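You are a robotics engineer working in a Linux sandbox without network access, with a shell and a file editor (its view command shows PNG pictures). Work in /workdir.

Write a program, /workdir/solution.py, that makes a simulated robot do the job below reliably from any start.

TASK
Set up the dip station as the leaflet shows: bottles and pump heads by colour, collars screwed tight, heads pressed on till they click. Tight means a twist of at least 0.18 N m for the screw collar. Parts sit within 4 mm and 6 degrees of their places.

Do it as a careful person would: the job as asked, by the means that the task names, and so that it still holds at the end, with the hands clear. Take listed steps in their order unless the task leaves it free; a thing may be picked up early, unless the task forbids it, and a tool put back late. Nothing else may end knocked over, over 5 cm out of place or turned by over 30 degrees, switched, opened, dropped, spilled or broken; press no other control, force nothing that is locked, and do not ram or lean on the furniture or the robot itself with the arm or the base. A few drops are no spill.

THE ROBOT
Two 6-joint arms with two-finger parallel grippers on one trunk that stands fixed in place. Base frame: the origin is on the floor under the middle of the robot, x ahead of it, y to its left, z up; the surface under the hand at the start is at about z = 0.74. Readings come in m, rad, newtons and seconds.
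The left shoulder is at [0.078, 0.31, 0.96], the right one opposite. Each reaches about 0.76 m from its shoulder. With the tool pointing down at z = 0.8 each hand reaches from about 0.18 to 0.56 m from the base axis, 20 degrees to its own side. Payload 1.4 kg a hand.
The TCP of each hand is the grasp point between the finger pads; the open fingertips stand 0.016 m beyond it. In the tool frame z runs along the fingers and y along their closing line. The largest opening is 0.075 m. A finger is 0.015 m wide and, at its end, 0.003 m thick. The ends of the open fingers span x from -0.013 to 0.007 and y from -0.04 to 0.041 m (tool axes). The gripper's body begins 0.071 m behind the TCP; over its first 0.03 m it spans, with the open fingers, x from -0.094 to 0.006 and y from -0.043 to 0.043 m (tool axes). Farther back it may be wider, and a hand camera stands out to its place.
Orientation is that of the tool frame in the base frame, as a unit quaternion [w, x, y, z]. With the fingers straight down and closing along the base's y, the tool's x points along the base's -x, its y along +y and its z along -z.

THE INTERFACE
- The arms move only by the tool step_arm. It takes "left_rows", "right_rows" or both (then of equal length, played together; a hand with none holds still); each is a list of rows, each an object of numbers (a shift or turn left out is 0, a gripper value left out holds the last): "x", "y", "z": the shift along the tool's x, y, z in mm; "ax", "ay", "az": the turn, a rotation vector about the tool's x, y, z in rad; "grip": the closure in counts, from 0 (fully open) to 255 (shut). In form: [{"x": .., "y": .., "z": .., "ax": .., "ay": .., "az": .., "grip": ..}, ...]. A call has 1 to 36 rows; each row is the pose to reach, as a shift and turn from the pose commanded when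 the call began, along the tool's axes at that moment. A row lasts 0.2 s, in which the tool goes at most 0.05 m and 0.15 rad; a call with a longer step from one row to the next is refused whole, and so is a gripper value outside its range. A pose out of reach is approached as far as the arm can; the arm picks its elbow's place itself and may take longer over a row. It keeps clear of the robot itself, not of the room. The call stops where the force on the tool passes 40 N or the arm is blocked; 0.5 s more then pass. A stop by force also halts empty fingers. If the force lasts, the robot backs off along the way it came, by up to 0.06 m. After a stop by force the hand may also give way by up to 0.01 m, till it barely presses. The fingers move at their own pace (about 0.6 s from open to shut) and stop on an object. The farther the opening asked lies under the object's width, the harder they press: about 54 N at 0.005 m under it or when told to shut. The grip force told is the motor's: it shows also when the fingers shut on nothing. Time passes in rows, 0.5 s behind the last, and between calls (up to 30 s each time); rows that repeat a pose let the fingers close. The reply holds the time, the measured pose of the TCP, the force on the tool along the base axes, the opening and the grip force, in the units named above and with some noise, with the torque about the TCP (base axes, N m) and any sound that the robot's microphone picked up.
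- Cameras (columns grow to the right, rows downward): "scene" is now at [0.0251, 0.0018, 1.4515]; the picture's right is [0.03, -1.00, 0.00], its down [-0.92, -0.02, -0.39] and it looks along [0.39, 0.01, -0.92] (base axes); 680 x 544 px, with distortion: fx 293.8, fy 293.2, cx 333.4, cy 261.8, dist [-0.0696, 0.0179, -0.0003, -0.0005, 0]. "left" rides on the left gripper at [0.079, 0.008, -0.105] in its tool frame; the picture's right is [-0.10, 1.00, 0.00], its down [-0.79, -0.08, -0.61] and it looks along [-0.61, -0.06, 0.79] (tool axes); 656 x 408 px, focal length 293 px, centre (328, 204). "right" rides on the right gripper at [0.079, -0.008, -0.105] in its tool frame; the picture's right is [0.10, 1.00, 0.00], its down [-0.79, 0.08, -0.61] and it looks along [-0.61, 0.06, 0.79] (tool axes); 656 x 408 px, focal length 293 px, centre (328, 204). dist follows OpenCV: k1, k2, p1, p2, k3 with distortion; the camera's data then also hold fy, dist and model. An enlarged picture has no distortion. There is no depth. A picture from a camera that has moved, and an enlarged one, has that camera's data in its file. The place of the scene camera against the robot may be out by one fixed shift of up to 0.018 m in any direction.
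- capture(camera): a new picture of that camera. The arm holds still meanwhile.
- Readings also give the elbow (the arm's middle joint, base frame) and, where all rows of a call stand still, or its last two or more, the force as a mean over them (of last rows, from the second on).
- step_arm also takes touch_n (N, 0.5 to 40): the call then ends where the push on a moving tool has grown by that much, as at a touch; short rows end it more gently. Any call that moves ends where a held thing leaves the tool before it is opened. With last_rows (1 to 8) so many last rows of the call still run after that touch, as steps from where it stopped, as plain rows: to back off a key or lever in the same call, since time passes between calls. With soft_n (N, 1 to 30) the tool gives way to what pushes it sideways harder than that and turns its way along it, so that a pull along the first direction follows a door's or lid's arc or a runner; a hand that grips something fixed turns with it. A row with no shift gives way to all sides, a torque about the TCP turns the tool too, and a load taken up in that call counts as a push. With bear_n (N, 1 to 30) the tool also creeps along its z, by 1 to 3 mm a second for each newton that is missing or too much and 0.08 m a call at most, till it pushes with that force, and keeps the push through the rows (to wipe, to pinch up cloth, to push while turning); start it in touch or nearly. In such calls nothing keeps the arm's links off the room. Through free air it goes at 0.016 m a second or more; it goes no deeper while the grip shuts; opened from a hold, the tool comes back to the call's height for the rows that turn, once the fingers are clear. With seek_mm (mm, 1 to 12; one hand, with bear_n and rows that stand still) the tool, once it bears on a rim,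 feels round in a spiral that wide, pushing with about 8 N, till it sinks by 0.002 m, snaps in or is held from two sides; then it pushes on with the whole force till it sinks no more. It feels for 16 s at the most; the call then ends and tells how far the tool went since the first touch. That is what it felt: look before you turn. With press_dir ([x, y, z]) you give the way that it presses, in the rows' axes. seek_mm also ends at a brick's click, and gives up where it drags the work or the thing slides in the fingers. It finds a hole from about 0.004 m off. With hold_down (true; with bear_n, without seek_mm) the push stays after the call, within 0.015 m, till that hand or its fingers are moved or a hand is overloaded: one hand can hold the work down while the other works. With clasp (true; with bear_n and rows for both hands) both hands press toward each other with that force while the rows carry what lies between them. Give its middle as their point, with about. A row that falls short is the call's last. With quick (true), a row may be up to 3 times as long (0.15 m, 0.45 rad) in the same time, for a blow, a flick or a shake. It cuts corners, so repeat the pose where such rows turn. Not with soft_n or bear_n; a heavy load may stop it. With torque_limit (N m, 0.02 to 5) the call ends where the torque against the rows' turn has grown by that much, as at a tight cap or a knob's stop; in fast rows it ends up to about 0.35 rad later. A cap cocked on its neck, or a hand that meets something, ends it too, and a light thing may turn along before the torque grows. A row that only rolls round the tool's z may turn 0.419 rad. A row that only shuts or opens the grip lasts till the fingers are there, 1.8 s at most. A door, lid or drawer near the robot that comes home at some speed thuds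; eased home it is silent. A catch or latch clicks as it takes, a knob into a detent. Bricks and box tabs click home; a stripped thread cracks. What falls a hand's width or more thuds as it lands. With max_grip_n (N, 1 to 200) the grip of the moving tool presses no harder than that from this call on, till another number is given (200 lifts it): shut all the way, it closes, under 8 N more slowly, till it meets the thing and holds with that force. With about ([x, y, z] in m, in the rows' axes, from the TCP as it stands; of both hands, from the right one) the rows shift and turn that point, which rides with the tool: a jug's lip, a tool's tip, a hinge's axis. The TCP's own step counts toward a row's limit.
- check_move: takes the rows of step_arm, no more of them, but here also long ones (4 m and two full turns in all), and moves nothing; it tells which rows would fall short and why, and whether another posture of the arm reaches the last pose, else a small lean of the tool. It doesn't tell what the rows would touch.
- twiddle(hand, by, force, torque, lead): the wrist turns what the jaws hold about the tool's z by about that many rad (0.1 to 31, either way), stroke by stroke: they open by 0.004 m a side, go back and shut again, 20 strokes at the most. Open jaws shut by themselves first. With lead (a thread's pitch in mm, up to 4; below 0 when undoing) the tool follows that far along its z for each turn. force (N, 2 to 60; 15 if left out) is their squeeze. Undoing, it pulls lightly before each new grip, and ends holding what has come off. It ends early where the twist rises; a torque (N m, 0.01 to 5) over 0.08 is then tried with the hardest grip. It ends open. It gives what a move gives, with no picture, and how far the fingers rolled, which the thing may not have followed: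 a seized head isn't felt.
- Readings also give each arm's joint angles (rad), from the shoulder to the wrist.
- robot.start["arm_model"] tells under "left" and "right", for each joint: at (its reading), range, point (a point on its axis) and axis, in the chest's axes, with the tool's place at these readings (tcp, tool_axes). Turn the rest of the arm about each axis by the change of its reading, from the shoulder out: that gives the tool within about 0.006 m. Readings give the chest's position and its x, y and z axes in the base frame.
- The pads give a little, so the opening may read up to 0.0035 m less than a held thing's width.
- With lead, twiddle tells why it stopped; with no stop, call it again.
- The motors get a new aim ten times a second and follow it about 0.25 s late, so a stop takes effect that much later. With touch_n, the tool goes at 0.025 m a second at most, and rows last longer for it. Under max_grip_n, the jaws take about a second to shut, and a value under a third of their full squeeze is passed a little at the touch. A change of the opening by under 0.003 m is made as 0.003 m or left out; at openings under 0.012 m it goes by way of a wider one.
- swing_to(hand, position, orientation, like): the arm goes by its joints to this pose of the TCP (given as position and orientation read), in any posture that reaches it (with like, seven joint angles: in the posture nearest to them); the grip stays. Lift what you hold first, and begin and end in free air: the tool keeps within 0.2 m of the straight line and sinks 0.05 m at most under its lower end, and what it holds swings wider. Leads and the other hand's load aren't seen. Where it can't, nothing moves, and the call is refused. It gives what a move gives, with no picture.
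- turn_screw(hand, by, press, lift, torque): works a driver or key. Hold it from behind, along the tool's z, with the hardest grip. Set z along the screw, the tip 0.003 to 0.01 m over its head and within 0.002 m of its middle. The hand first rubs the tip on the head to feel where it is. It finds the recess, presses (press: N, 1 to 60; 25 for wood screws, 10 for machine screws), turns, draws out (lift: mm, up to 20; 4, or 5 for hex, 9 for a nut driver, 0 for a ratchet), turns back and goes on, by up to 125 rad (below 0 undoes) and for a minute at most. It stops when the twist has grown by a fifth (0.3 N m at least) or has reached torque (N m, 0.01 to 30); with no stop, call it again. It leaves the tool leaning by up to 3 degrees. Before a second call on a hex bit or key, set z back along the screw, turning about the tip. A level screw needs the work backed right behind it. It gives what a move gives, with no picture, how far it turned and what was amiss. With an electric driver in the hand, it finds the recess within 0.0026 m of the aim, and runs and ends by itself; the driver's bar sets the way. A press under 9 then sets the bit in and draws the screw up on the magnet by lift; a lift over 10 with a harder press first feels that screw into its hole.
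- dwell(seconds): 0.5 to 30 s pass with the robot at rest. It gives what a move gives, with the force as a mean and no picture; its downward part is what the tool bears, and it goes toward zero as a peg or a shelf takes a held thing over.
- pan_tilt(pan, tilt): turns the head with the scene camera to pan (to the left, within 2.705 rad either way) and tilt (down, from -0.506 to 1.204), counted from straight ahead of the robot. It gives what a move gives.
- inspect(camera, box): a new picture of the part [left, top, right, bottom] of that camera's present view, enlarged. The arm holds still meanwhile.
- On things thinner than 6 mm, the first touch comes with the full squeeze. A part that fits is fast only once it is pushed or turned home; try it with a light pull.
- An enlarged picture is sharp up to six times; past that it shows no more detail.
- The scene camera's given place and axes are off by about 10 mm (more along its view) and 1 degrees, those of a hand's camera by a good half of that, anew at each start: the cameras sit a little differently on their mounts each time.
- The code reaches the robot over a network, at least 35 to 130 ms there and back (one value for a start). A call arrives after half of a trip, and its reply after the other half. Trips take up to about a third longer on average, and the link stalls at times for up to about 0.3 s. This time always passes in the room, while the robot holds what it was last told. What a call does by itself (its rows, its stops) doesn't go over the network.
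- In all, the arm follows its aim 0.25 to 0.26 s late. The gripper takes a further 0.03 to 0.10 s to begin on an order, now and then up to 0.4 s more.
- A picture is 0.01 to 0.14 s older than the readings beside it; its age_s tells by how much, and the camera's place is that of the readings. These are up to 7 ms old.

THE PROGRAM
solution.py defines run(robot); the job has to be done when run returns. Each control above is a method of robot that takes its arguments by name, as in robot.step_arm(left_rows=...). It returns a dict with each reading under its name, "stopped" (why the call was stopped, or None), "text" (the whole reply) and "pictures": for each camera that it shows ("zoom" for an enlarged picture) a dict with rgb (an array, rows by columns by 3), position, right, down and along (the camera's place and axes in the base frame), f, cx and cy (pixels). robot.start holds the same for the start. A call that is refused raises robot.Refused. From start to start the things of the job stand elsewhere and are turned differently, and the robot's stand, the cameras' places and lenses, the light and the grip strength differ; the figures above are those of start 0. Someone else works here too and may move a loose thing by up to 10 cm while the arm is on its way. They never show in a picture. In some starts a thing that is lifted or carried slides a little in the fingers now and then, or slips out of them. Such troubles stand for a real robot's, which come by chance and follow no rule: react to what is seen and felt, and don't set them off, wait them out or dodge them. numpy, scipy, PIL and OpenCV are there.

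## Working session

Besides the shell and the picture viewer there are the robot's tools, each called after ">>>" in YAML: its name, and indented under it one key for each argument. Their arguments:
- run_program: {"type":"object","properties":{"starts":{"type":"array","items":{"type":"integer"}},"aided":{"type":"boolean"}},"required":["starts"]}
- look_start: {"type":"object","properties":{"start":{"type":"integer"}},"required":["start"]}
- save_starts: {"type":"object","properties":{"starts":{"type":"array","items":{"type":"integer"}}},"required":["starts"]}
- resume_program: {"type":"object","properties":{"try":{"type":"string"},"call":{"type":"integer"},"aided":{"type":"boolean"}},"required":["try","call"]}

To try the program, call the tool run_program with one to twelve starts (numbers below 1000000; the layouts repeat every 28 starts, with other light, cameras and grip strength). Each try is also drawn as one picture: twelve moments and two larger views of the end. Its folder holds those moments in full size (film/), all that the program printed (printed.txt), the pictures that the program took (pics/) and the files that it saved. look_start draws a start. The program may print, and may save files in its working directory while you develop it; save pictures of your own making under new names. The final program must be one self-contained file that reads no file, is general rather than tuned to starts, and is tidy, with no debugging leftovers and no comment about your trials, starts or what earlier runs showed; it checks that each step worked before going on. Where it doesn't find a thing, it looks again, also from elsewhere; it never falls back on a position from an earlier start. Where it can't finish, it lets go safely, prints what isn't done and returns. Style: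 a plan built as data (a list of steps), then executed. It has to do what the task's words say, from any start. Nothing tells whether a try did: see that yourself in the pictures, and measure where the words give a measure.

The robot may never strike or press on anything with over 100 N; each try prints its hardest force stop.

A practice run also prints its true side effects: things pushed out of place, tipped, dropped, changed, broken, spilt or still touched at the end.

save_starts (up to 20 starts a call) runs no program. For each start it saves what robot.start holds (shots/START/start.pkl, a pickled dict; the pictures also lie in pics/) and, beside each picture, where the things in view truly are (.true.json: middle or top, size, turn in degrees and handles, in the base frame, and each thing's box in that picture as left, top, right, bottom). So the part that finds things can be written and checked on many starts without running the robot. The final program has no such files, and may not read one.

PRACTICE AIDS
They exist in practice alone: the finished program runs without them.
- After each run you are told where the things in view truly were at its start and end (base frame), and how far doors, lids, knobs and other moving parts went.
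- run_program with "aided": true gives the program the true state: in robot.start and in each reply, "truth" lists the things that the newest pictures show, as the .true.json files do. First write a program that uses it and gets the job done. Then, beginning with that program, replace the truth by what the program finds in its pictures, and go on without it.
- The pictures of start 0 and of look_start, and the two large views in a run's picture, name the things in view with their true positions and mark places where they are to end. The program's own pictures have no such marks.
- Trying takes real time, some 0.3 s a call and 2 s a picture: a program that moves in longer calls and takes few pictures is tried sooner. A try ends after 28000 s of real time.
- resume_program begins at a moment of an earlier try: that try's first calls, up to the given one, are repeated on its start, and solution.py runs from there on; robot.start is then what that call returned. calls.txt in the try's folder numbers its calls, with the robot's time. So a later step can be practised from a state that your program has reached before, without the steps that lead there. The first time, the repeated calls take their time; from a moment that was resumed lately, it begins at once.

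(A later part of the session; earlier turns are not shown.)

View /tmp/m.jpg

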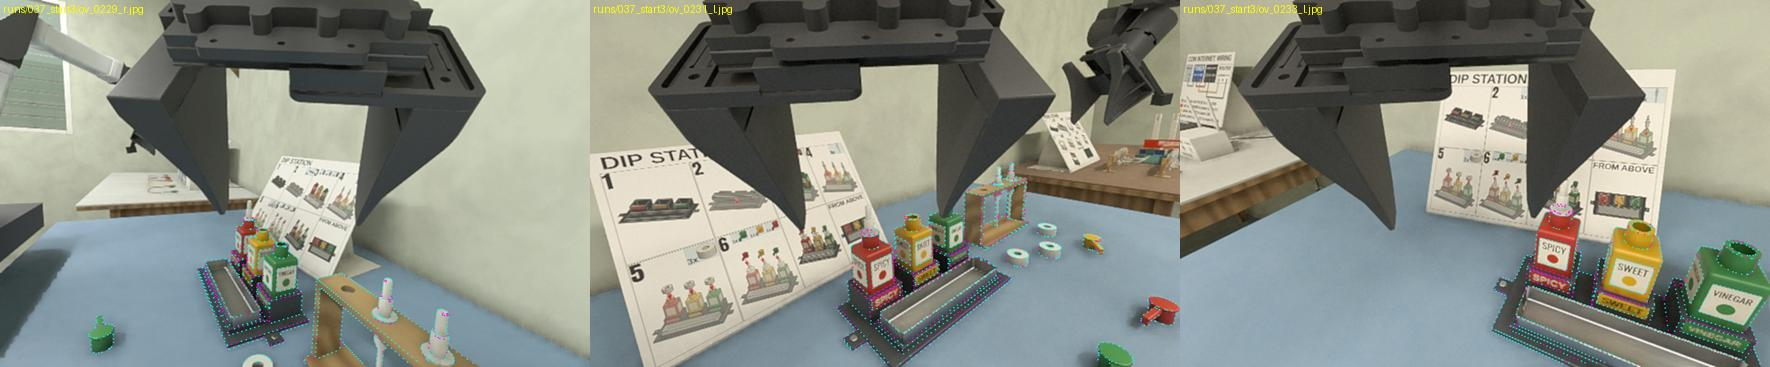

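```bash
cd /workdir && ls && wc -l src/* tools/* && cat src/h_job.py
```

```text
pics
runs
shots
solution.py
src
start0
tools
view
    82 src/a_math.py
   129 src/b_solid.py
    83 src/c_models.py
   328 src/d_vision.py
   304 src/e_arm.py
   251 src/f_scene.py
   209 src/g_plan.py
   470 src/h_job.py
    31 tools/base.py
     8 tools/build.py
    70 tools/dev.py
    27 tools/dry.py
     5 tools/ed.py
    13 tools/exp_collar1.py
   127 tools/hooks.py
    34 tools/kin.py
    15 tools/mont.py
    24 tools/offline.py
     0 tools/par.json
    38 tools/shape.py
    60 tools/shapes.py
     2 tools/sum.sh
    26 tools/world.py
  2336 total


# ---------------------------------------------------------------- the job

VIEWS = ((0.30, 0.14, 0.29, -12, 20), (0.42, 0.20, 0.25, -35, 38), (0.33, 0.33, 0.28, 8, 18), (0.34, 0.25, 0.24, -45, 0))
MORE_VIEWS = ((0.28, 0.22, 0.22, 0, -5), (0.42, 0.40, 0.25, -35, 10), (0.42, 0.10, 0.24, 30, 25), (0.36, 0.06, 0.25, -10, 10),
              (0.30, 0.42, 0.24, 10, 0), (0.48, 0.30, 0.27, 0, 35))
TRIES = 7

Step = namedtuple('Step', 'text action arguments')


class Job:
    def __init__(self, robot):
        self.scene = Scene(robot)
        self.planner = Planner(self.scene)
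        self.hands, self.order = self.scene.hands, None

    # ------------------------------------------------------------ moving and looking

    def other(self, hand):
        return self.hands[hand is self.hands[0]]

    def travel(self, hand, goal, opening=None):
        reply = hand.follow(self.planner.route(hand, goal, 0.018 if hand.held else 0.03), opening)
        if reply['stopped']:
            raise Trouble(f"the {hand.side} hand was stopped on its way: {reply['stopped']}")

    def park(self, hand, point=None):
        """Takes a hand aside, from where it looks at a point if one is given."""
        goal = view_pose(hand, PARK) if point is None else watch_pose(hand, point)
        if norm(difference(hand.pose, goal) * [1, 1, 1, *[0 if point is None else .3] * 3]) > 0.03:
            self.travel(hand, goal, FULL_OPENING)
            self.scene.look(hand)

    def look_from(self, hand, view):
        try:
            self.park(self.other(hand))
            self.travel(hand, view_pose(hand, view), FULL_OPENING)
        except Trouble as trouble:
            print(trouble)
        self.scene.take_stock(hand)

    def survey(self):
        """Looks over the table till every part has shown in two pictures and the pockets' labels are clear."""
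        scene = self.scene
        for views in (VIEWS, MORE_VIEWS):
            for hand in self.hands:
                for view in views:
                    self.look_from(hand, view)
                    if views is MORE_VIEWS and scene.labels() and all(thing.trust == SURE for thing in scene.things):
                        break
            if scene.labels() and all(thing.trust == SURE for thing in scene.things):
                break
        if not scene.labels() or not all(thing.trust for thing in scene.things):
            raise Trouble('not found: ' + (', '.join(thing.name for thing in scene.things if not thing.trust) or 'the labels'))
        self.order, scene.disturbed = scene.labels(), True
        scene.station.solids = station_solids(self.order)

    def visit_haunts(self, thing):
        """Looks closely, with both cameras, at the seats that a lost thing may have fallen into."""
        scene, lost_at = self.scene, thing.world
        for haunt in [haunt for haunt in thing.haunts if norm(haunt[:2, 3] - lost_at[:2, 3]) < 0.06]:
            point = apply(haunt, UP * thing.kind.height)
            for hand in self.hands:
                self.park(hand, point)
            pictures = [picture for hand in self.hands for picture in scene.look(hand, zoom=point)]
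            thing.local = haunt
            scene.place(thing, haunt, thing.doubt(1.5, 2, 1.5, 5))
            if scene.confirm(pictures, thing, thing.doubt(2, 4, 3, 20)):
                break
            thing.local, thing.trust = lost_at, LOST

    def search(self, thing):
        """Looks again till nothing is lost and this thing's place is sure: from where the hands are, then from near to far."""
        lost = lambda: [other for other in self.scene.things if not other.trust]
        for hand in self.hands:
            if lost():
                self.scene.take_stock(hand)
        for other in lost():
            self.visit_haunts(other)
        views = [(hand, view) for hand in self.hands for view in VIEWS + MORE_VIEWS]
        while views and (lost() or thing.trust < SURE):
            distances = [norm(apply(view_pose(*view), UP * 0.27)[:2] - (lost() + [thing])[0].position[:2]) for view in views]
            self.look_from(*views.pop(np.argmin(distances)))
        if not thing.trust:
            raise Trouble(f"the {thing.name} can't be found")

    def watch(self, hand, thing, *beside):
        """Looks at a thing with the hand at work and, enlarged, with the other one."""
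        pictures = self.scene.look(hand, thing) + self.scene.look(self.other(hand), thing, thing.points.mean(0))
        return self.scene.confirm(pictures, thing, thing.in_grip(5, 5) if thing.parent else thing.doubt(4, 4, 3, 4), *beside)

    # ------------------------------------------------------------ taking and putting down

    def grip(self, hand, thing, grasp):
        scene, width = self.scene, thing.kind.width
        self.travel(hand, backed_off(thing.world @ grasp), FULL_OPENING)
        pictures, planned = scene.look(hand, focus=thing), thing.world
        if not scene.confirm(pictures, thing, thing.on_table(6, 6)):
            scene.find_again(pictures[0], thing)
        if thing.trust < SURE or norm(thing.position - planned[:3, 3]) > 15 * MM:
            raise Trouble(f"the {thing.name} isn't where it was")
        hand.move(backed_off(thing.world @ grasp, 24 * MM), 0.01, opening=width + 14 * MM)
        hand.settle(backed_off(thing.world @ grasp, 24 * MM), 1.5 * MM, 2)
        for force in (8, 10):
            if not hand.move(thing.world @ grasp, 0.005, touch_n=force)['stopped']:
                break
        if norm(hand.pose[:3, 3] - (thing.world @ grasp)[:3, 3]) > 9 * MM:
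            thing.trust = SEEN
            raise Trouble(f'the fingers met something at the {thing.name}')
        scene.confirm(scene.look(hand, focus=thing), thing, thing.on_table(2, 2))
        hand.settle(thing.world @ grasp, 1.3 * MM, 3)
        hand.still(2, 0.)
        say('  gripped', hand.opening / MM, difference(hand.pose, thing.world @ grasp) / U, hand.force)
        if abs(hand.opening - width) > 5 * MM:
            thing.trust = SEEN
            raise Trouble(f'the fingers missed the {thing.name}')
        scene.pick_up(hand, thing)

    def take(self, hand, thing, grasp):
        self.grip(hand, thing, grasp)
        pinch, gripped = UP * thing.kind.height, thing.local
        hand.move(raised(hand.pose, self.planner.way_out(thing)), 0.008)
        self.scene.look(self.other(hand), focus=thing)
        self.scene.confirm(self.scene.look(hand, focus=thing), thing, thing.in_grip(4, 5))
        if norm(apply(thing.local, pinch) - apply(gripped, pinch)) > min(4 * MM + thing.kind.height / 4, 12 * MM):
            raise Trouble(f'the {thing.name} slid in the fingers')

    def line_up(self, hand, goal, *beside):
        """Brings the held thing to a pose, which goal() gives by what is known, till the cameras agree."""
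        thing, sightings = hand.held, 0
        for _ in range(4):
            seen = self.watch(hand, thing, *beside)
            miss, sightings = difference(thing.world, goal()), sightings + seen
            say('  line up', miss / U)
            if seen and norm(miss * [1, 1, .25, .04, .04, .06]) < 1.4 * MM:
                return
            hand.settle(goal() @ inverse(thing.local), 1.1 * MM, 5)
        if not sightings:
            raise Trouble(f"the {thing.name} doesn't show in the fingers as it was taken")

    def lower(self, hand, rest, *forces, step=0.003):
        """Moves the held thing down onto a pose till it is pushed back; if that is short of it, again with the next force."""
        for force in forces:
            hand.move(raised(rest, -3 * MM) @ inverse(hand.held.local), step, touch_n=force)
            say('  lowered', difference(hand.held.world, rest) / U, hand.force)
            if hand.held.position[2] < rest[2, 3] + 1.5 * MM:
                break

    def let_go(self, hand, rest, doubt):
        """Opens and backs off. The thing is taken to come to rest as high and as level as the given pose."""
        thing, hand.held = hand.held, None
        spin = yaw_of(thing.world[:3, :3] @ rest[:3, :3].T)
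        thing.local = pose(np.r_[thing.position[:2], rest[2, 3]], turn(UP * spin) @ rest[:3, :3])
        thing.parent, thing.trust = None, SEEN
        self.scene.place(thing, thing.local, thing.doubt(*doubt))
        hand.still(2, thing.kind.width + 7 * MM)
        hand.move(backed_off(hand.pose), 0.01)
        hand.still(1, FULL_OPENING)

    def put_down(self, hand, place):
        thing = hand.held
        self.watch(hand, thing)
        hand.settle(raised(place.pose, place.lift) @ inverse(thing.local), 2 * MM, 2)
        self.lower(hand, place.pose, 3, 5)
        on_table = apply(place.pose, thing.skin)[:, 2].min() < TABLE + 12 * MM
        rest = thing.toppled(place.pose) if on_table else place.pose
        self.let_go(hand, rest, (1.5, 0.2, 0.1, 1.5))
        if norm(difference(rest, place.pose)[3:]) > 12 * DEG or not self.watch(hand, thing):
            thing.trust = LOST

    def holes(self, pump):
        """The free holes in which a pump can hang."""
        scene = self.scene
        holes = [raised(bottle.world, (NECK_TOP - FLANGE) * MM) for bottle in scene.bottles.values()] + scene.slots()
        return [Place(hole, (FLANGE + 8) * MM) for hole in holes
                if all(norm(hole[:3, 3] - other.position) > 0.02 for other in scene.known(pump) if other in scene.pumps)]

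    def relays(self, thing):
        """Places where a thing may be put down to be taken anew, in groups from the handiest on."""
        scene, known = self.scene, self.scene.known(thing)
        groups = [self.holes(thing)] if thing in scene.pumps else []
        lying = [side for side in thing.kind.sides if abs(side[2]) < 1 and tilt_of(thing.world) > 30 * DEG]
        for sides, x, pitch in (([-UP], 0.44, 0.06), ([-UP], 0.36, 0.06), (lying, 0.4, 0.12)):
            spots = [upright((x, y, TABLE), yaw * DEG) @ thing.resting(side) for y in np.arange(-0.24, 0.25, pitch)
                     for side in sides for yaw in range(0, 360 if sides is lying else thing.kind.period, 45)]
            if sides is lying or thing not in scene.pumps:
                groups.append([Place(spot, 20 * MM) for spot in spots if gaps(known, apply(spot, thing.skin)).min() > 20 * MM])
        return groups

    def fetch(self, thing, goal):
        """Gets a thing into a hand over its goal, regrasping on the way as needed. Returns the hand and the final pose."""
        for _ in range(6):
            self.search(thing)
            hop, last = self.planner.hop(thing, goal, self.relays(thing))
            hand, thing.haunts = hop.hand, [p for p in (thing.world, hop.place.pose) if apply(p, thing.skin)[:, 2].min() > TABLE + 3 * MM]
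            say('HOP', thing.name, hand.side, 'lean %.0f' % (tilt_of(hop.grasp @ np.diag([1, -1, -1, 1])) / DEG), last, hop.place.pose[:3, 3] / MM, 'tilt %.0f>%.0f' % (tilt_of(thing.world) / DEG, tilt_of(hop.place.pose) / DEG))
            self.park(self.other(hand), raised(hop.place.pose, hop.place.lift)[:3, 3])
            self.take(hand, thing, hop.grasp)
            self.travel(hand, raised(hop.place.pose, hop.place.lift) @ inverse(thing.local))
            self.scene.belief.loosen(thing, thing.in_grip(1, 1))
            if last:
                return hand, hop.place.pose
            self.put_down(hand, hop.place)
        raise Trouble(f"the {thing.name} can't be brought to its place")

    def put_away(self, hand):
        """Gets rid of what a hand holds: lets go of it where it is fast, else puts it down on the handiest free place."""
        thing = hand.held
        if thing.seated:
            return self.let_go(hand, thing.world, (2, 2, 2, 3))
        self.watch(hand, thing)
        hand.move(raised(hand.pose, self.planner.way_out(thing)), 0.008)
        place = self.planner.release(hand, 90 * DEG if thing in self.scene.pumps else 0)
        self.travel(hand, raised(place.pose, place.lift) @ inverse(thing.local))
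        self.put_down(hand, place)

    def recover(self):
        """Empties both hands and takes them clear of the work."""
        for hand in sorted(self.hands, key=lambda hand: hand.pose[2, 3]):
            for tries_left in (2, 1, 0):
                try:
                    hand.still(2)
                    if hand.held and tries_left:
                        self.put_away(hand)
                    elif hand.held:
                        self.lower(hand, hand.held.toppled(hand.held.world), 4)
                        self.let_go(hand, hand.held.world, (5, 5, 5, 5))
                    elif hand.opening < FULL_OPENING - 5 * MM:
                        hand.still(2, hand.opening + 10 * MM)
                        hand.move(backed_off(hand.pose, 30 * MM), 0.01)
                        hand.still(1, FULL_OPENING)
                    break
                except Trouble as trouble:
                    print(trouble)
                    say('TROUBLE in recovery', trouble)

    # ------------------------------------------------------------ the steps

    def insert(self, thing, base, seat, depth):
        """Puts a thing into a seat of this depth, given in the axes of its base."""
        self.search(thing)
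        if not thing.sits(base.world @ seat):
            hand, goal = self.fetch(thing, Place(base.world @ seat, depth + 18 * MM))
            seat = inverse(base.world) @ goal
            for _ in range(5):
                self.line_up(hand, lambda: raised(base.world @ seat, depth + 5 * MM), base)
                self.lower(hand, base.world @ seat, 5, 7)
                miss = difference(thing.world, base.world @ seat)
                if max(2 * MM, depth - 8 * MM) < miss[2] < depth + 3 * MM and norm(miss[:2]) < 4 * MM:
                    hand.still(3, bear_n=8, seek_mm=4)
                    self.lower(hand, base.world @ seat, 6)
                self.watch(hand, thing, base)
                if thing.sits(base.world @ seat):
                    break
                say('  not in', difference(thing.world, base.world @ seat) / U)
                hand.move(raised(hand.pose, (base.world @ seat)[2, 3] + depth + 8 * MM - thing.position[2]), 0.005)
            else:
                raise Trouble(f"the {thing.name} doesn't go in")
            self.let_go(hand, base.world @ seat, (1.5, 1.5, 1.5, 1.5))
            seen = self.watch(hand, thing, base)
            say('SEATED', thing.name, difference(thing.world, base.world @ seat) / U)
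            if not seen or not thing.sits(base.world @ seat):
                raise Trouble(f"the {thing.name} doesn't show in its seat")
        thing.seated = True

    def put_pan(self):
        self.insert(self.scene.pan, self.scene.station, pose(np.array([RECESS_X, 0, PLATE_TOP]) * MM), (RECESS_TOP - PLATE_TOP) * MM)

    def put_bottle(self, pocket):
        self.insert(self.scene.bottles[self.order[pocket]], self.scene.station,
                    pose(np.array([0, POCKET_Y[pocket], PLATE_TOP]) * MM), (POCKET_TOP - PLATE_TOP) * MM)

    def put_pump(self, pocket):
        pumps, bottle = self.scene.pumps, self.scene.bottles[self.order[pocket]]
        for k, pump in enumerate(pumps):
            if pump.trust and pump.sits(raised(bottle.world, (NECK_TOP - FLANGE) * MM)):
                pumps[k], pumps[pocket] = pumps[pocket], pump
        self.insert(pumps[pocket], bottle, pose(UP * (NECK_TOP - FLANGE) * MM), FLANGE * MM)

    def parts(self, pocket):
        scene, colour = self.scene, self.order[pocket]
        return scene.bottles[colour], scene.pumps[pocket], scene.collars[pocket], scene.heads[colour]

    def hang_collar(self, pocket):
        """Threads a collar over its pump and leaves it on the bottle's neck."""
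        bottle, pump, collar, _ = self.parts(pocket)
        over = lambda height, axes: pose(apply(pump.world, UP * height * MM), axes)
        hung = lambda slack: norm(collar.position - apply(bottle.world, UP * THREAD_START * MM)) < slack * MM
        self.search(collar)
        if not hung(9):
            rise = pump.position[2] - bottle.position[2] + (STEM_TOP + 14 - THREAD_START) * MM
            hand, goal = self.fetch(collar, Place(raised(bottle.world, THREAD_START * MM), rise))
            threaded = lambda: collar.position[2] < apply(pump.world, UP * (BARREL_TOP - 5) * MM)[2]
            for attempt in range(4):
                self.line_up(hand, lambda: over(BARREL_TOP - 12 if threaded() else STEM_TOP + 4, goal[:3, :3]), pump, bottle)
                self.lower(hand, over(THREAD_START - NECK_TOP + FLANGE, goal[:3, :3]), 3, 4)
                if hung(4) or threaded() and attempt:
                    break
            else:
                raise Trouble("a collar doesn't go over its pump")
            self.let_go(hand, goal, (2, 4, 2, 0))
            if not self.watch(hand, collar, pump, bottle) or not hung(9):
                raise Trouble("a collar doesn't show on its bottle")
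        collar.seated = True
        say('HUNG', difference(collar.world, bottle.world) / U)

    def twist_home(self, hand, centre):
        """Turns what is gripped in small steps till it resists well, and takes the twist off again.
        Returns how far it went before it was firm, or None if it didn't get firm."""
        start, firm = hand.pose, []
        turned = lambda: -yaw_of(hand.pose @ inverse(start))
        for _ in range(20):
            stopped = hand.follow([swung(start, centre, -turned() - 0.04)], rest=2)['stopped']
            firm += [turned()] * bool(hand.torque[2] > FIRM_TWIST)
            if stopped or hand.torque[2] > TWIST or len(firm) > 5:
                break
        went = firm[0] if hand.torque[2] > FIRM_TWIST else None
        say('    twist', np.array(firm) / DEG, np.round(hand.torque, 2).tolist(), hand.force)
        for _ in range(5):
            hand.follow([swung(start, centre, 0.007 - turned())], rest=2)
            if hand.torque[2] < 0.1:
                break
        return went

    def put_collar(self, pocket):
        """Runs a collar down in long strokes, then tightens it from a centred grip till a new grip finds it still tight."""
        scene, (bottle, pump, collar, _) = self.scene, self.parts(pocket)
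        if not collar.seated:
            self.hang_collar(pocket)
        hand, lean, first, last = self.planner.arc(collar)
        last, width = max(last, first - 100 * DEG), collar.kind.width
        say('ARC', hand.side, lean / DEG, first / DEG, last / DEG)
        self.park(self.other(hand), collar.position)
        grasp = lambda heading: pose(collar.position) @ grasp_of(collar.kind, heading, lean)
        self.travel(hand, backed_off(grasp(first)), width + 14 * MM)
        self.watch(hand, collar, pump, bottle)
        hand.move(grasp(first), 0.006, touch_n=8)
        heading, down, twists = first, False, []
        for _ in range(26):
            hand.follow([grasp(h) for h in np.linspace(heading, first, int(abs(first - heading) / 0.12) + 2)[1:]])
            scene.confirm(scene.look(hand, collar), collar, collar.doubt(1, 3, 1, 0), pump, bottle)
            hand.settle(grasp(first), 1.1 * MM if down else 1.8 * MM, 4)
            hand.still(2, 0.)
            if abs(hand.opening - width) > 5 * MM:
                raise Trouble('the fingers missed a collar')
            start = hand.pose
            if down:
                twists.append(self.twist_home(hand, collar.position))
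                down = twists[-1] is not None
                say('    before release', dev_collar(self, hand, collar))
            else:
                twists = []
                down = bool(hand.follow([swung(start, collar.position, -angle, -angle * LEAD)
                                         for angle in np.arange(0.08, first - last, 0.08)], torque_limit=0.3)['stopped'])
            stroke = -yaw_of(hand.pose @ inverse(start))
            heading, height = first - stroke, max(collar.position[2] - stroke * LEAD, bottle.position[2] + THREAD_END * MM)
            say('  stroke %.0f' % (stroke / DEG), np.round(hand.torque, 2).tolist(), hand.force, difference(collar.world, bottle.world)[:3] / MM)
            scene.place(collar, pose(np.r_[apply(bottle.world, UP * THREAD_END * MM)[:2], height]), collar.doubt(.5, .7, .5, 0))
            hand.still(2, width + 10 * MM)
            if down: say('    after release', dev_collar(self, hand, collar))
            if down and len(twists) > 1 and twists[-1] < 5 * DEG:
                break
        else:
            raise Trouble("a collar doesn't get tight")
        hand.move(backed_off(hand.pose), 0.01, opening=width + 14 * MM)
        scene.belief.loosen(collar, collar.doubt(1, 2, 1, 0))
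        seen = self.watch(hand, collar, pump, bottle)
        say('TIGHT', difference(collar.world, bottle.world) / U, dev_collar(self, hand, collar))
        if seen and not collar.sits(raised(bottle.world, THREAD_END * MM)):
            raise Trouble("a collar is stiff but isn't down on its bottle")

    def snap_on(self, hand):
        """Presses the held thing down ever harder till it clicks, and eases off again. Returns whether it clicked."""
        eased, resting = hand.aim, hand.force[2]
        for _ in range(9):
            reply = hand.press(4, 2)
            clicked = 'snap' in reply['text'] or 'click' in reply['text']
            say('  press', hand.force)
            if clicked or reply['stopped'] or max(hand.force[2] - resting, norm(hand.force) - 2) > 31:
                break
        if not reply['stopped']:
            hand.play([*np.linspace(hand.aim, eased + 0.06 * (hand.aim - eased), 5)[1:]])
        self.scene.belief.loosen(hand.frame, 3 * hand.SLACK)
        return clicked

    def put_head(self, pocket):
        """Presses a head onto its pump's stem and turns its spout over the pan."""
        scene, (bottle, pump, _, head) = self.scene, self.parts(pocket)
        over = lambda height: pose(apply(pump.world, UP * (STEM_TOP + height) * MM), scene.station.world[:3, :3])
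        if head.seated:
            self.search(head)
            hand, grasp, _ = self.planner.hop(head, Place(over(-SOCKET), 0), [])[0]
            self.park(self.other(hand), head.position)
            self.grip(hand, head, grasp)
            head.seated = True
        else:
            hand, _ = self.fetch(head, Place(over(-2), 17 * MM))
        for _ in range(5):
            if head.seated:
                break
            self.line_up(hand, lambda: over(4), pump, bottle)
            for force in (3, 4, 6):
                self.lower(hand, over(-SOCKET), force, step=0.002)
                self.watch(hand, head, pump, bottle)
                miss = difference(head.world, over(0))
                say('ON', miss / U)
                if miss[2] < -0.8 * MM or norm(miss[:2]) > 2 * MM:
                    break
            if miss[2] < -0.8 * MM and norm(miss[:2]) < 2.5 * MM:
                head.seated = self.snap_on(hand)
                self.watch(hand, head, pump, bottle)
                head.seated |= head.position[2] < over(1.5 - SOCKET)[2, 3]
            if not head.seated:
                hand.move(raised(hand.pose, over(5)[2, 3] - head.position[2]), 0.003)
        if not head.seated:
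            raise Trouble(f"the {head.name} doesn't click on")
        askew = difference(head.world, over(0))[5]
        if abs(askew) > 2 * DEG:
            hand.move(swung(hand.pose, head.position, -askew), 0.005)
        self.let_go(hand, over(-SOCKET), (2, 2, 1.5, 3))
        seen = self.watch(hand, head, pump, bottle)
        say('HEAD', difference(head.world, over(0)) / U)
        if not seen or not head.sits(over(-SOCKET)):
            head.seated = not seen or head.position[2] < over(3 - SOCKET)[2, 3]
            raise Trouble(f"the {head.name} doesn't show straight on its pump")

    def finish(self):
        for hand in self.hands:
            self.park(hand)

    def plan(self):
        """The stages in the leaflet's order. The steps of one stage may be done in any order."""
        each = lambda text, action, pockets: [Step(text.format(('left', 'middle', 'right')[k]), action, (k,)) for k in pockets]
        return [[Step(f'check the {hand.side} camera', self.scene.calibrate_camera, (hand,)) for hand in self.hands],
                [Step('find the parts', self.survey, ())],
                [Step('put the drip pan into its recess', self.put_pan, ())],
                each('put the {} bottle into its pocket', self.put_bottle, (1, 0, 2)),
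                each('put a pump into the {} bottle', self.put_pump, (0, 1, 2)),
                each('screw a collar onto the {} bottle', self.put_collar, (0, 1, 2)),
                each('press the head onto the {} pump', self.put_head, (1, 0, 2)),
                [Step('take the hands clear', self.finish, ())]]

    def attempt(self, step):
        try:
            step.action(*step.arguments)
            return True
        except (Trouble, ValueError) as trouble:
            print(f'{step.text}: {trouble}')
            self.recover()
            return False

    def execute(self, plan):
        """Works through the stages; a step that fails comes up again after the others of its stage. Returns those not done."""
        left = [step for stage in plan for step in stage]
        for stage in plan:
            for step in stage * TRIES:
                if step in left and self.attempt(step):
                    left.remove(step)
            if any(step in left for step in stage):
                self.attempt(plan[-1][-1])
                break
        return left


def run(robot):
    job = Job(robot)
    for step in job.execute(job.plan()):
        print('not done:', step.text)
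```

```bash
cd /workdir && cat src/f_scene.py
```

```text
# ---------------------------------------------------------------- the scene

TABLE = 0.74
SHAPE_ERROR = spread(0.15, 0.1)

Sighting = namedtuple('Sighting', 'change certainty share count weakest match ground shown present missing')


class Thing(Frame):
    """A part: trust tells how well its place is known, haunts where it may sit other than on the table."""

    def __init__(self, kind, solids, colour=None):
        super().__init__(f'{colour} {kind}' if colour else kind, solids)
        self.kind, self.colour, self.trust, self.seated, self.haunts = KINDS[kind], colour, LOST, False, []
        self.skin = skin(solids, 9 * MM)

    @property
    def points(self):
        return apply(self.world, self.skin)

    @property
    def loose(self):
        """Whether it lies on the table, free to be moved."""
        return len(self.kind.headings) > 0 and not self.seated and not self.parent and self.points[:, 2].min() < TABLE + 3 * MM

    def doubt(self, shift, rise, tilt, spin):
        """A spread in mm and degrees; a round thing's turn about its own axis can't be seen, and is left alone."""
        root, axis = spread((shift, shift, rise), (tilt, tilt, spin)), self.world[:3, 2]
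        if self.kind.period < 30:
            root[3:] -= np.outer(axis, axis) @ root[3:]
        root[:3] += np.cross(root[3:].T, axis * [1, 1, 0] * -self.skin[:, 2].max() / 2).T
        return root

    def on_table(self, shift, spin):
        return self.doubt(shift, 0.1, 0.03, spin) if tilt_of(self.world) < DEG else self.doubt(shift, 0.7, 1.5, spin)

    def in_grip(self, shift, swing):
        """A spread in tool axes: between the pads a thing may slide, swing about their line and, if round, spin."""
        lever = self.local[:3, :3] @ UP * -self.kind.height
        spin = self.local[:3, 2] * (self.kind.period == 360) * 3 * swing * DEG
        root = np.c_[spread((shift, .3, shift), (.4, swing, .4)), np.r_[0, 0, 0, spin]]
        root[:3] += np.cross(root[3:].T, lever).T
        return root

    def resting(self, side):
        """Its pose on a level top at the origin, with this side down."""
        axes = Rotation.align_vectors([-UP], [unit(np.array(side, float))])[0].as_matrix()
        corners = np.vstack([solid.points for solid in self.solids]) @ axes.T
        return pose(np.r_[-axes[:2, 2] * self.skin[:, 2].max() / 2, -corners[:, 2].min()], axes)

    def toppled(self, place):
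        """Where it comes to rest on the table when it is let go in this pose."""
        rest = max((self.resting(side) for side in [-UP, *self.kind.sides]), key=lambda rest: rest[2, :3] @ place[2, :3])
        return upright(np.r_[apply(place, self.skin).mean(0)[:2], TABLE], yaw_of(place[:3, :3] @ rest[:3, :3].T)) @ rest

    def rests(self, fallen):
        """The ways it may stand on the table, or lie if it may have fallen, as finely turned as its length asks."""
        if not len(self.kind.headings):
            return [upright((0, 0, 0), yaw * DEG) for yaw in range(-20, 21, 5)]
        rests = []
        for side in [-UP, *self.kind.sides * fallen]:
            rest, period = self.resting(side), self.kind.period if abs(side[2]) == 1 else 360
            step = max(10 * MM / norm(apply(rest, self.skin)[:, :2]).max() / DEG, 5)
            rests += [upright((0, 0, 0), yaw * DEG) @ rest for yaw in np.linspace(0, period, int(period / step) + 1, endpoint=False)]
        return rests

    def sits(self, seat):
        """Whether it is believed to be home in a seat."""
        miss = difference(self.world @ pose(UP * self.kind.height), seat @ pose(UP * self.kind.height))
        askew = abs(wrap(yaw_of(inverse(seat) @ self.world), self.kind.period * DEG)) * (self.kind.period > 30)
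        return norm(miss[:2]) < 3.5 * MM and abs(miss[2]) < 2.5 * MM and max(tilt_of(self.world), askew) < 4 * DEG


class Scene:
    """What is known of the things and the arms, and how pictures add to it."""

    def __init__(self, robot):
        self.belief, self.hands = Belief(), []
        self.hands += [Hand(robot, side, self.belief, self.hands) for side in ('left', 'right')]
        self.table = Frame('table', [box((200, 720), (-500, 500), (-20, 0), 'table', mute=True),
                                     box((-500, 1500), (-1000, 1000), (-200, -.1), 'any', mute=True)], pose(UP * TABLE))
        self.station, self.rack = Thing('station', station_solids(['any'] * 3)), Thing('rack', RACK)
        self.pan = Thing('pan', PAN)
        self.bottles = {colour: Thing('bottle', bottle_solids(colour), colour) for colour in COLOURS}
        self.heads = {colour: Thing('head', head_solids(colour), colour) for colour in COLOURS}
        self.pumps, self.collars = [Thing('pump', PUMP) for _ in range(3)], [Thing('collar', COLLAR) for _ in range(3)]
        self.things = [self.station, self.rack, *self.bottles.values(), self.pan, *self.collars, *self.heads.values(),
                       *self.pumps]
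        self.label_votes, self.disturbed = np.zeros((3, 3)), False

    def known(self, *but):
        return [thing for thing in self.things if thing.trust and thing not in but]

    def place(self, thing, place, doubt):
        """Sets what is believed of a thing's place anew."""
        thing.parent, thing.local, thing.trust = None, place, max(thing.trust, SEEN)
        self.belief.loosen(thing, doubt, keep=0)

    def pick_up(self, hand, thing):
        """Takes a thing as held: the pads have centred it, and squared it to their faces."""
        thing.hand_to(hand.frame)
        hand.held, thing.seated = thing, False
        middle = thing.local @ pose(UP * thing.kind.height)
        for axis in (2, 0, 1) if len(thing.kind.headings) <= 4 else (2,):
            if abs(middle[1, axis]) < 0.5:
                middle = nudged(middle, np.r_[0, 0, 0, np.cross(middle[:3, axis], middle[:3, axis] * [1, 0, 1])])
        thing.local = shifted(middle, [0, -middle[1, 3], 0]) @ pose(-UP * thing.kind.height)
        self.belief.loosen(thing, thing.in_grip(2, 1), keep=0)
        self.belief.loosen(hand.frame, 2 * hand.SLACK)

    def calibrate_camera(self, hand):
        """Finds how the camera sits on the gripper, and its tint, from the fingers at three openings."""
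        pictures = []
        for opening in (25 * MM, 50 * MM, FULL_OPENING):
            hand.still(3, opening)
            pictures.append(hand.picture())
        seen = pictures[-1]
        inner = cv2.erode(seen.covered(seen.gripper[1:]), np.ones((41, 41))) > 0
        hand.tint[:] = (np.median(shade(seen.rgb[inner]), 0) - UP * FINGER_BRIGHTNESS) * [1, 1, .5]
        fingers = [finger for picture in pictures for finger in picture.gripper[1:]]
        fit = Fit(pictures, [], fingers, [hand.camera], spread(7, .45))
        if fit.support()[0] < 0.4:
            fit.undo()
            raise Trouble(f"the {hand.side} camera doesn't show its fingers as expected")

    def sight(self, pictures, wanted, chief=None):
        """What the pictures tell, by the wanted things' edges, of all that is believed. Changes nothing."""
        cameras = [picture.frame.parent for picture in pictures]
        hands = [hand for hand in self.hands if hand.frame in cameras or hand.held in wanted]
        rows = np.vstack([self.belief.rows(hand.dependence()) for hand in hands] + [
            self.belief.rows({thing: np.kron(np.eye(2), thing.parent.world[:3, :3] if thing.parent else np.eye(3))})
            for thing in wanted[::-1]])
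        shared = rows @ self.belief.covariance
        root = np.linalg.cholesky(shared @ rows.T + np.kron(np.eye(len(rows) // 6), SHAPE_ERROR ** 2))
        frames = [self.table] + self.known() + [part for hand in self.hands if hand.frame not in cameras
                                                for part in (hand.frame, *hand.fingers)]
        fit = Fit(pictures, frames, wanted, [hand.frame for hand in hands] + wanted[::-1], root)
        colours = max(paint_match(picture, frames, wanted[0]) for picture in pictures)
        fit.undo()
        gain = np.linalg.solve(root, shared).T
        shares = {thing: fit.support(thing)[0] for thing in wanted if list(fit.owner).count(thing) > 15}
        return Sighting(gain @ fit.state, gain @ (np.eye(len(root)) - fit.covariance) @ gain.T, *fit.support(chief),
                        fit.weakest(), *colours, [t for t in shares if shares[t] > 0.55], [t for t in shares if shares[t] < 0.35])

    def accept(self, sighting):
        self.belief.covariance -= sighting.certainty
        for thing in self.known():
            thing.local = nudged(thing.local, sighting.change[self.belief.blocks[thing]])
        for hand in self.hands:
            hand.correct(sighting.change)

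    def look(self, hand, focus=None, zoom=None):
        """Takes a picture, enlarged round a point if one is given, and sharpens by it all but the focus."""
        pictures = [hand.picture(zoom)]
        landmarks = [thing for thing in self.known(focus) if any(p.shows(apply(thing.world, thing.skin)) for p in pictures)]
        if landmarks:
            sighting = self.sight(pictures, landmarks)
            if sighting.share > 0.45 and sighting.count > 50:
                self.accept(sighting)
                for thing in sighting.present:
                    thing.trust = SURE
                for thing in sighting.missing:
                    if (thing.loose or thing is self.rack and not self.disturbed) and zoom is None:
                        self.find_again(pictures[0], thing)
        return pictures

    def confirm(self, pictures, thing, wider, *beside):
        """True if a thing shows about where it is believed to be, or within a wider spread; its place is then sharpened.
        What is held is also looked for lower down, as it may have slid."""
        believed, covariance = thing.local, self.belief.covariance.copy()
        trials = [(0.12, believed, covariance, self.sight(pictures, [thing, *beside], thing))]
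        self.belief.covariance = covariance.copy()
        self.belief.loosen(thing, wider)
        above = thing.points[:, 2].max() - apply(thing.world, UP * thing.kind.height)[2]
        for slide in np.arange(0, np.clip(above, 0.001, 0.04) if thing.parent else 0.001, 0.008):
            if slide and max(trial[3].share * trial[3].match for trial in trials) > 0.5:
                break
            thing.local = shifted(believed, -slide * (thing.parent.world[2, :3] if thing.parent else UP))
            trials.append((0, thing.local, self.belief.covariance, self.sight(pictures, [thing, *beside], thing)))
        _, thing.local, self.belief.covariance, sighting = max(trials, key=lambda t: t[0] + t[3].share + t[3].weakest + t[3].match)
        good = sighting.share > 0.45 and sighting.count >= 12 and sighting.match > 0.6
        if good:
            self.accept(sighting)
            thing.trust = SURE
        else:
            thing.local, self.belief.covariance = believed, covariance
        return good

    def find_again(self, picture, thing):
        """Searches round the place of a thing that doesn't show there. Not found, it keeps that place with less trust."""
        before, trust = thing.world, thing.trust
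        if not self.find(picture, thing, before[:2, 3], (0.12, 0.12)):
            thing.local = before
            self.place(thing, before, thing.on_table(1.5, 1.5))
            thing.trust = trust - 1

    def find(self, picture, thing, centre=(0.47, 0), span=(0.24, 0.54)):
        """Searches a picture for a thing on the table."""
        thing.trust, before, trials = LOST, thing.local, []
        for place in scan(picture, thing.solids, thing.rests(self.disturbed), self.known(), np.r_[centre, TABLE], span):
            thing.local = place
            doubt = thing.on_table(9, 8)
            self.place(thing, place, doubt)
            sighting = self.sight([picture], [thing])
            there = apply(nudged(place, sighting.change[self.belief.blocks[thing]]), thing.skin)
            share, ground, shown = (0.7, 0.8, 0.8) if thing is self.pan else (0.55, 0.5, 0.55)
            good = sighting.share > share and sighting.weakest > 0.35 and sighting.count >= 15 and sighting.match > 0.7 and \
                sighting.ground > ground and sighting.shown > shown and gaps(self.known(thing), there).min() > -3 * MM
            trials.append((good * sighting.share * sighting.match * np.sqrt(sighting.shown), place, doubt, sighting))
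        merit, place, doubt, sighting = max(trials, key=lambda trial: trial[0], default=(0,) * 4)
        if merit:
            self.place(thing, place, doubt)
            self.accept(sighting)
        else:
            thing.local, thing.trust = before, LOST
        return bool(merit)

    def take_stock(self, hand):
        """Takes a picture and searches it for all that is lost. At first, the pumps are expected in the rack."""
        picture, = self.look(hand)
        for thing in self.things:
            if not thing.trust and (thing is self.station or self.station.trust) and (self.disturbed or thing not in self.pumps):
                self.find(picture, thing)
        if not self.disturbed:
            self.read_labels(picture)
            for pump, slot in zip(self.pumps, self.slots() if self.rack.trust else ()):
                if not pump.trust:
                    self.place(pump, slot, spread((2, 2, .5), (.5, .5, 0)))

    def slots(self):
        return [self.rack.world @ pose(np.array([0, y, RACK_TOP - FLANGE]) * MM) for y in RACK_Y]

    def read_labels(self, picture):
        """Adds up how well each pocket's label suits each colour."""
        if not self.station.trust:
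            return
        eye, frames = picture.frame.position, [self.station] + self.known(self.station) + picture.gripper
        for votes, y in zip(self.label_votes, POCKET_Y):
            points = apply(self.station.world, np.array([(-30.7, y + dy, z) for dy in range(-22, 23, 4) for z in (28, 40)]) * MM)
            pixels, depth = picture.project(points)
            shows = (cast(frames, eye, unit(points - eye))[0] > norm(points - eye) - 2 * MM) & picture.inside(pixels) & (depth > 0)
            shades = shade(sample(picture.rgb, pixels)) - picture.tint
            votes += [likeness(shades, PAINTS.index(colour)) @ shows for colour in COLOURS]

    def labels(self):
        """The colours of the pockets from left to right, or None while they aren't clear."""
        order = max(permutations(range(3)), key=lambda order: self.label_votes[range(3), order].sum())
        votes = self.label_votes[range(3), order]
        return [COLOURS[k] for k in order] if np.all(votes > 5 + 0.6 * self.label_votes.sum(1)) else None
```

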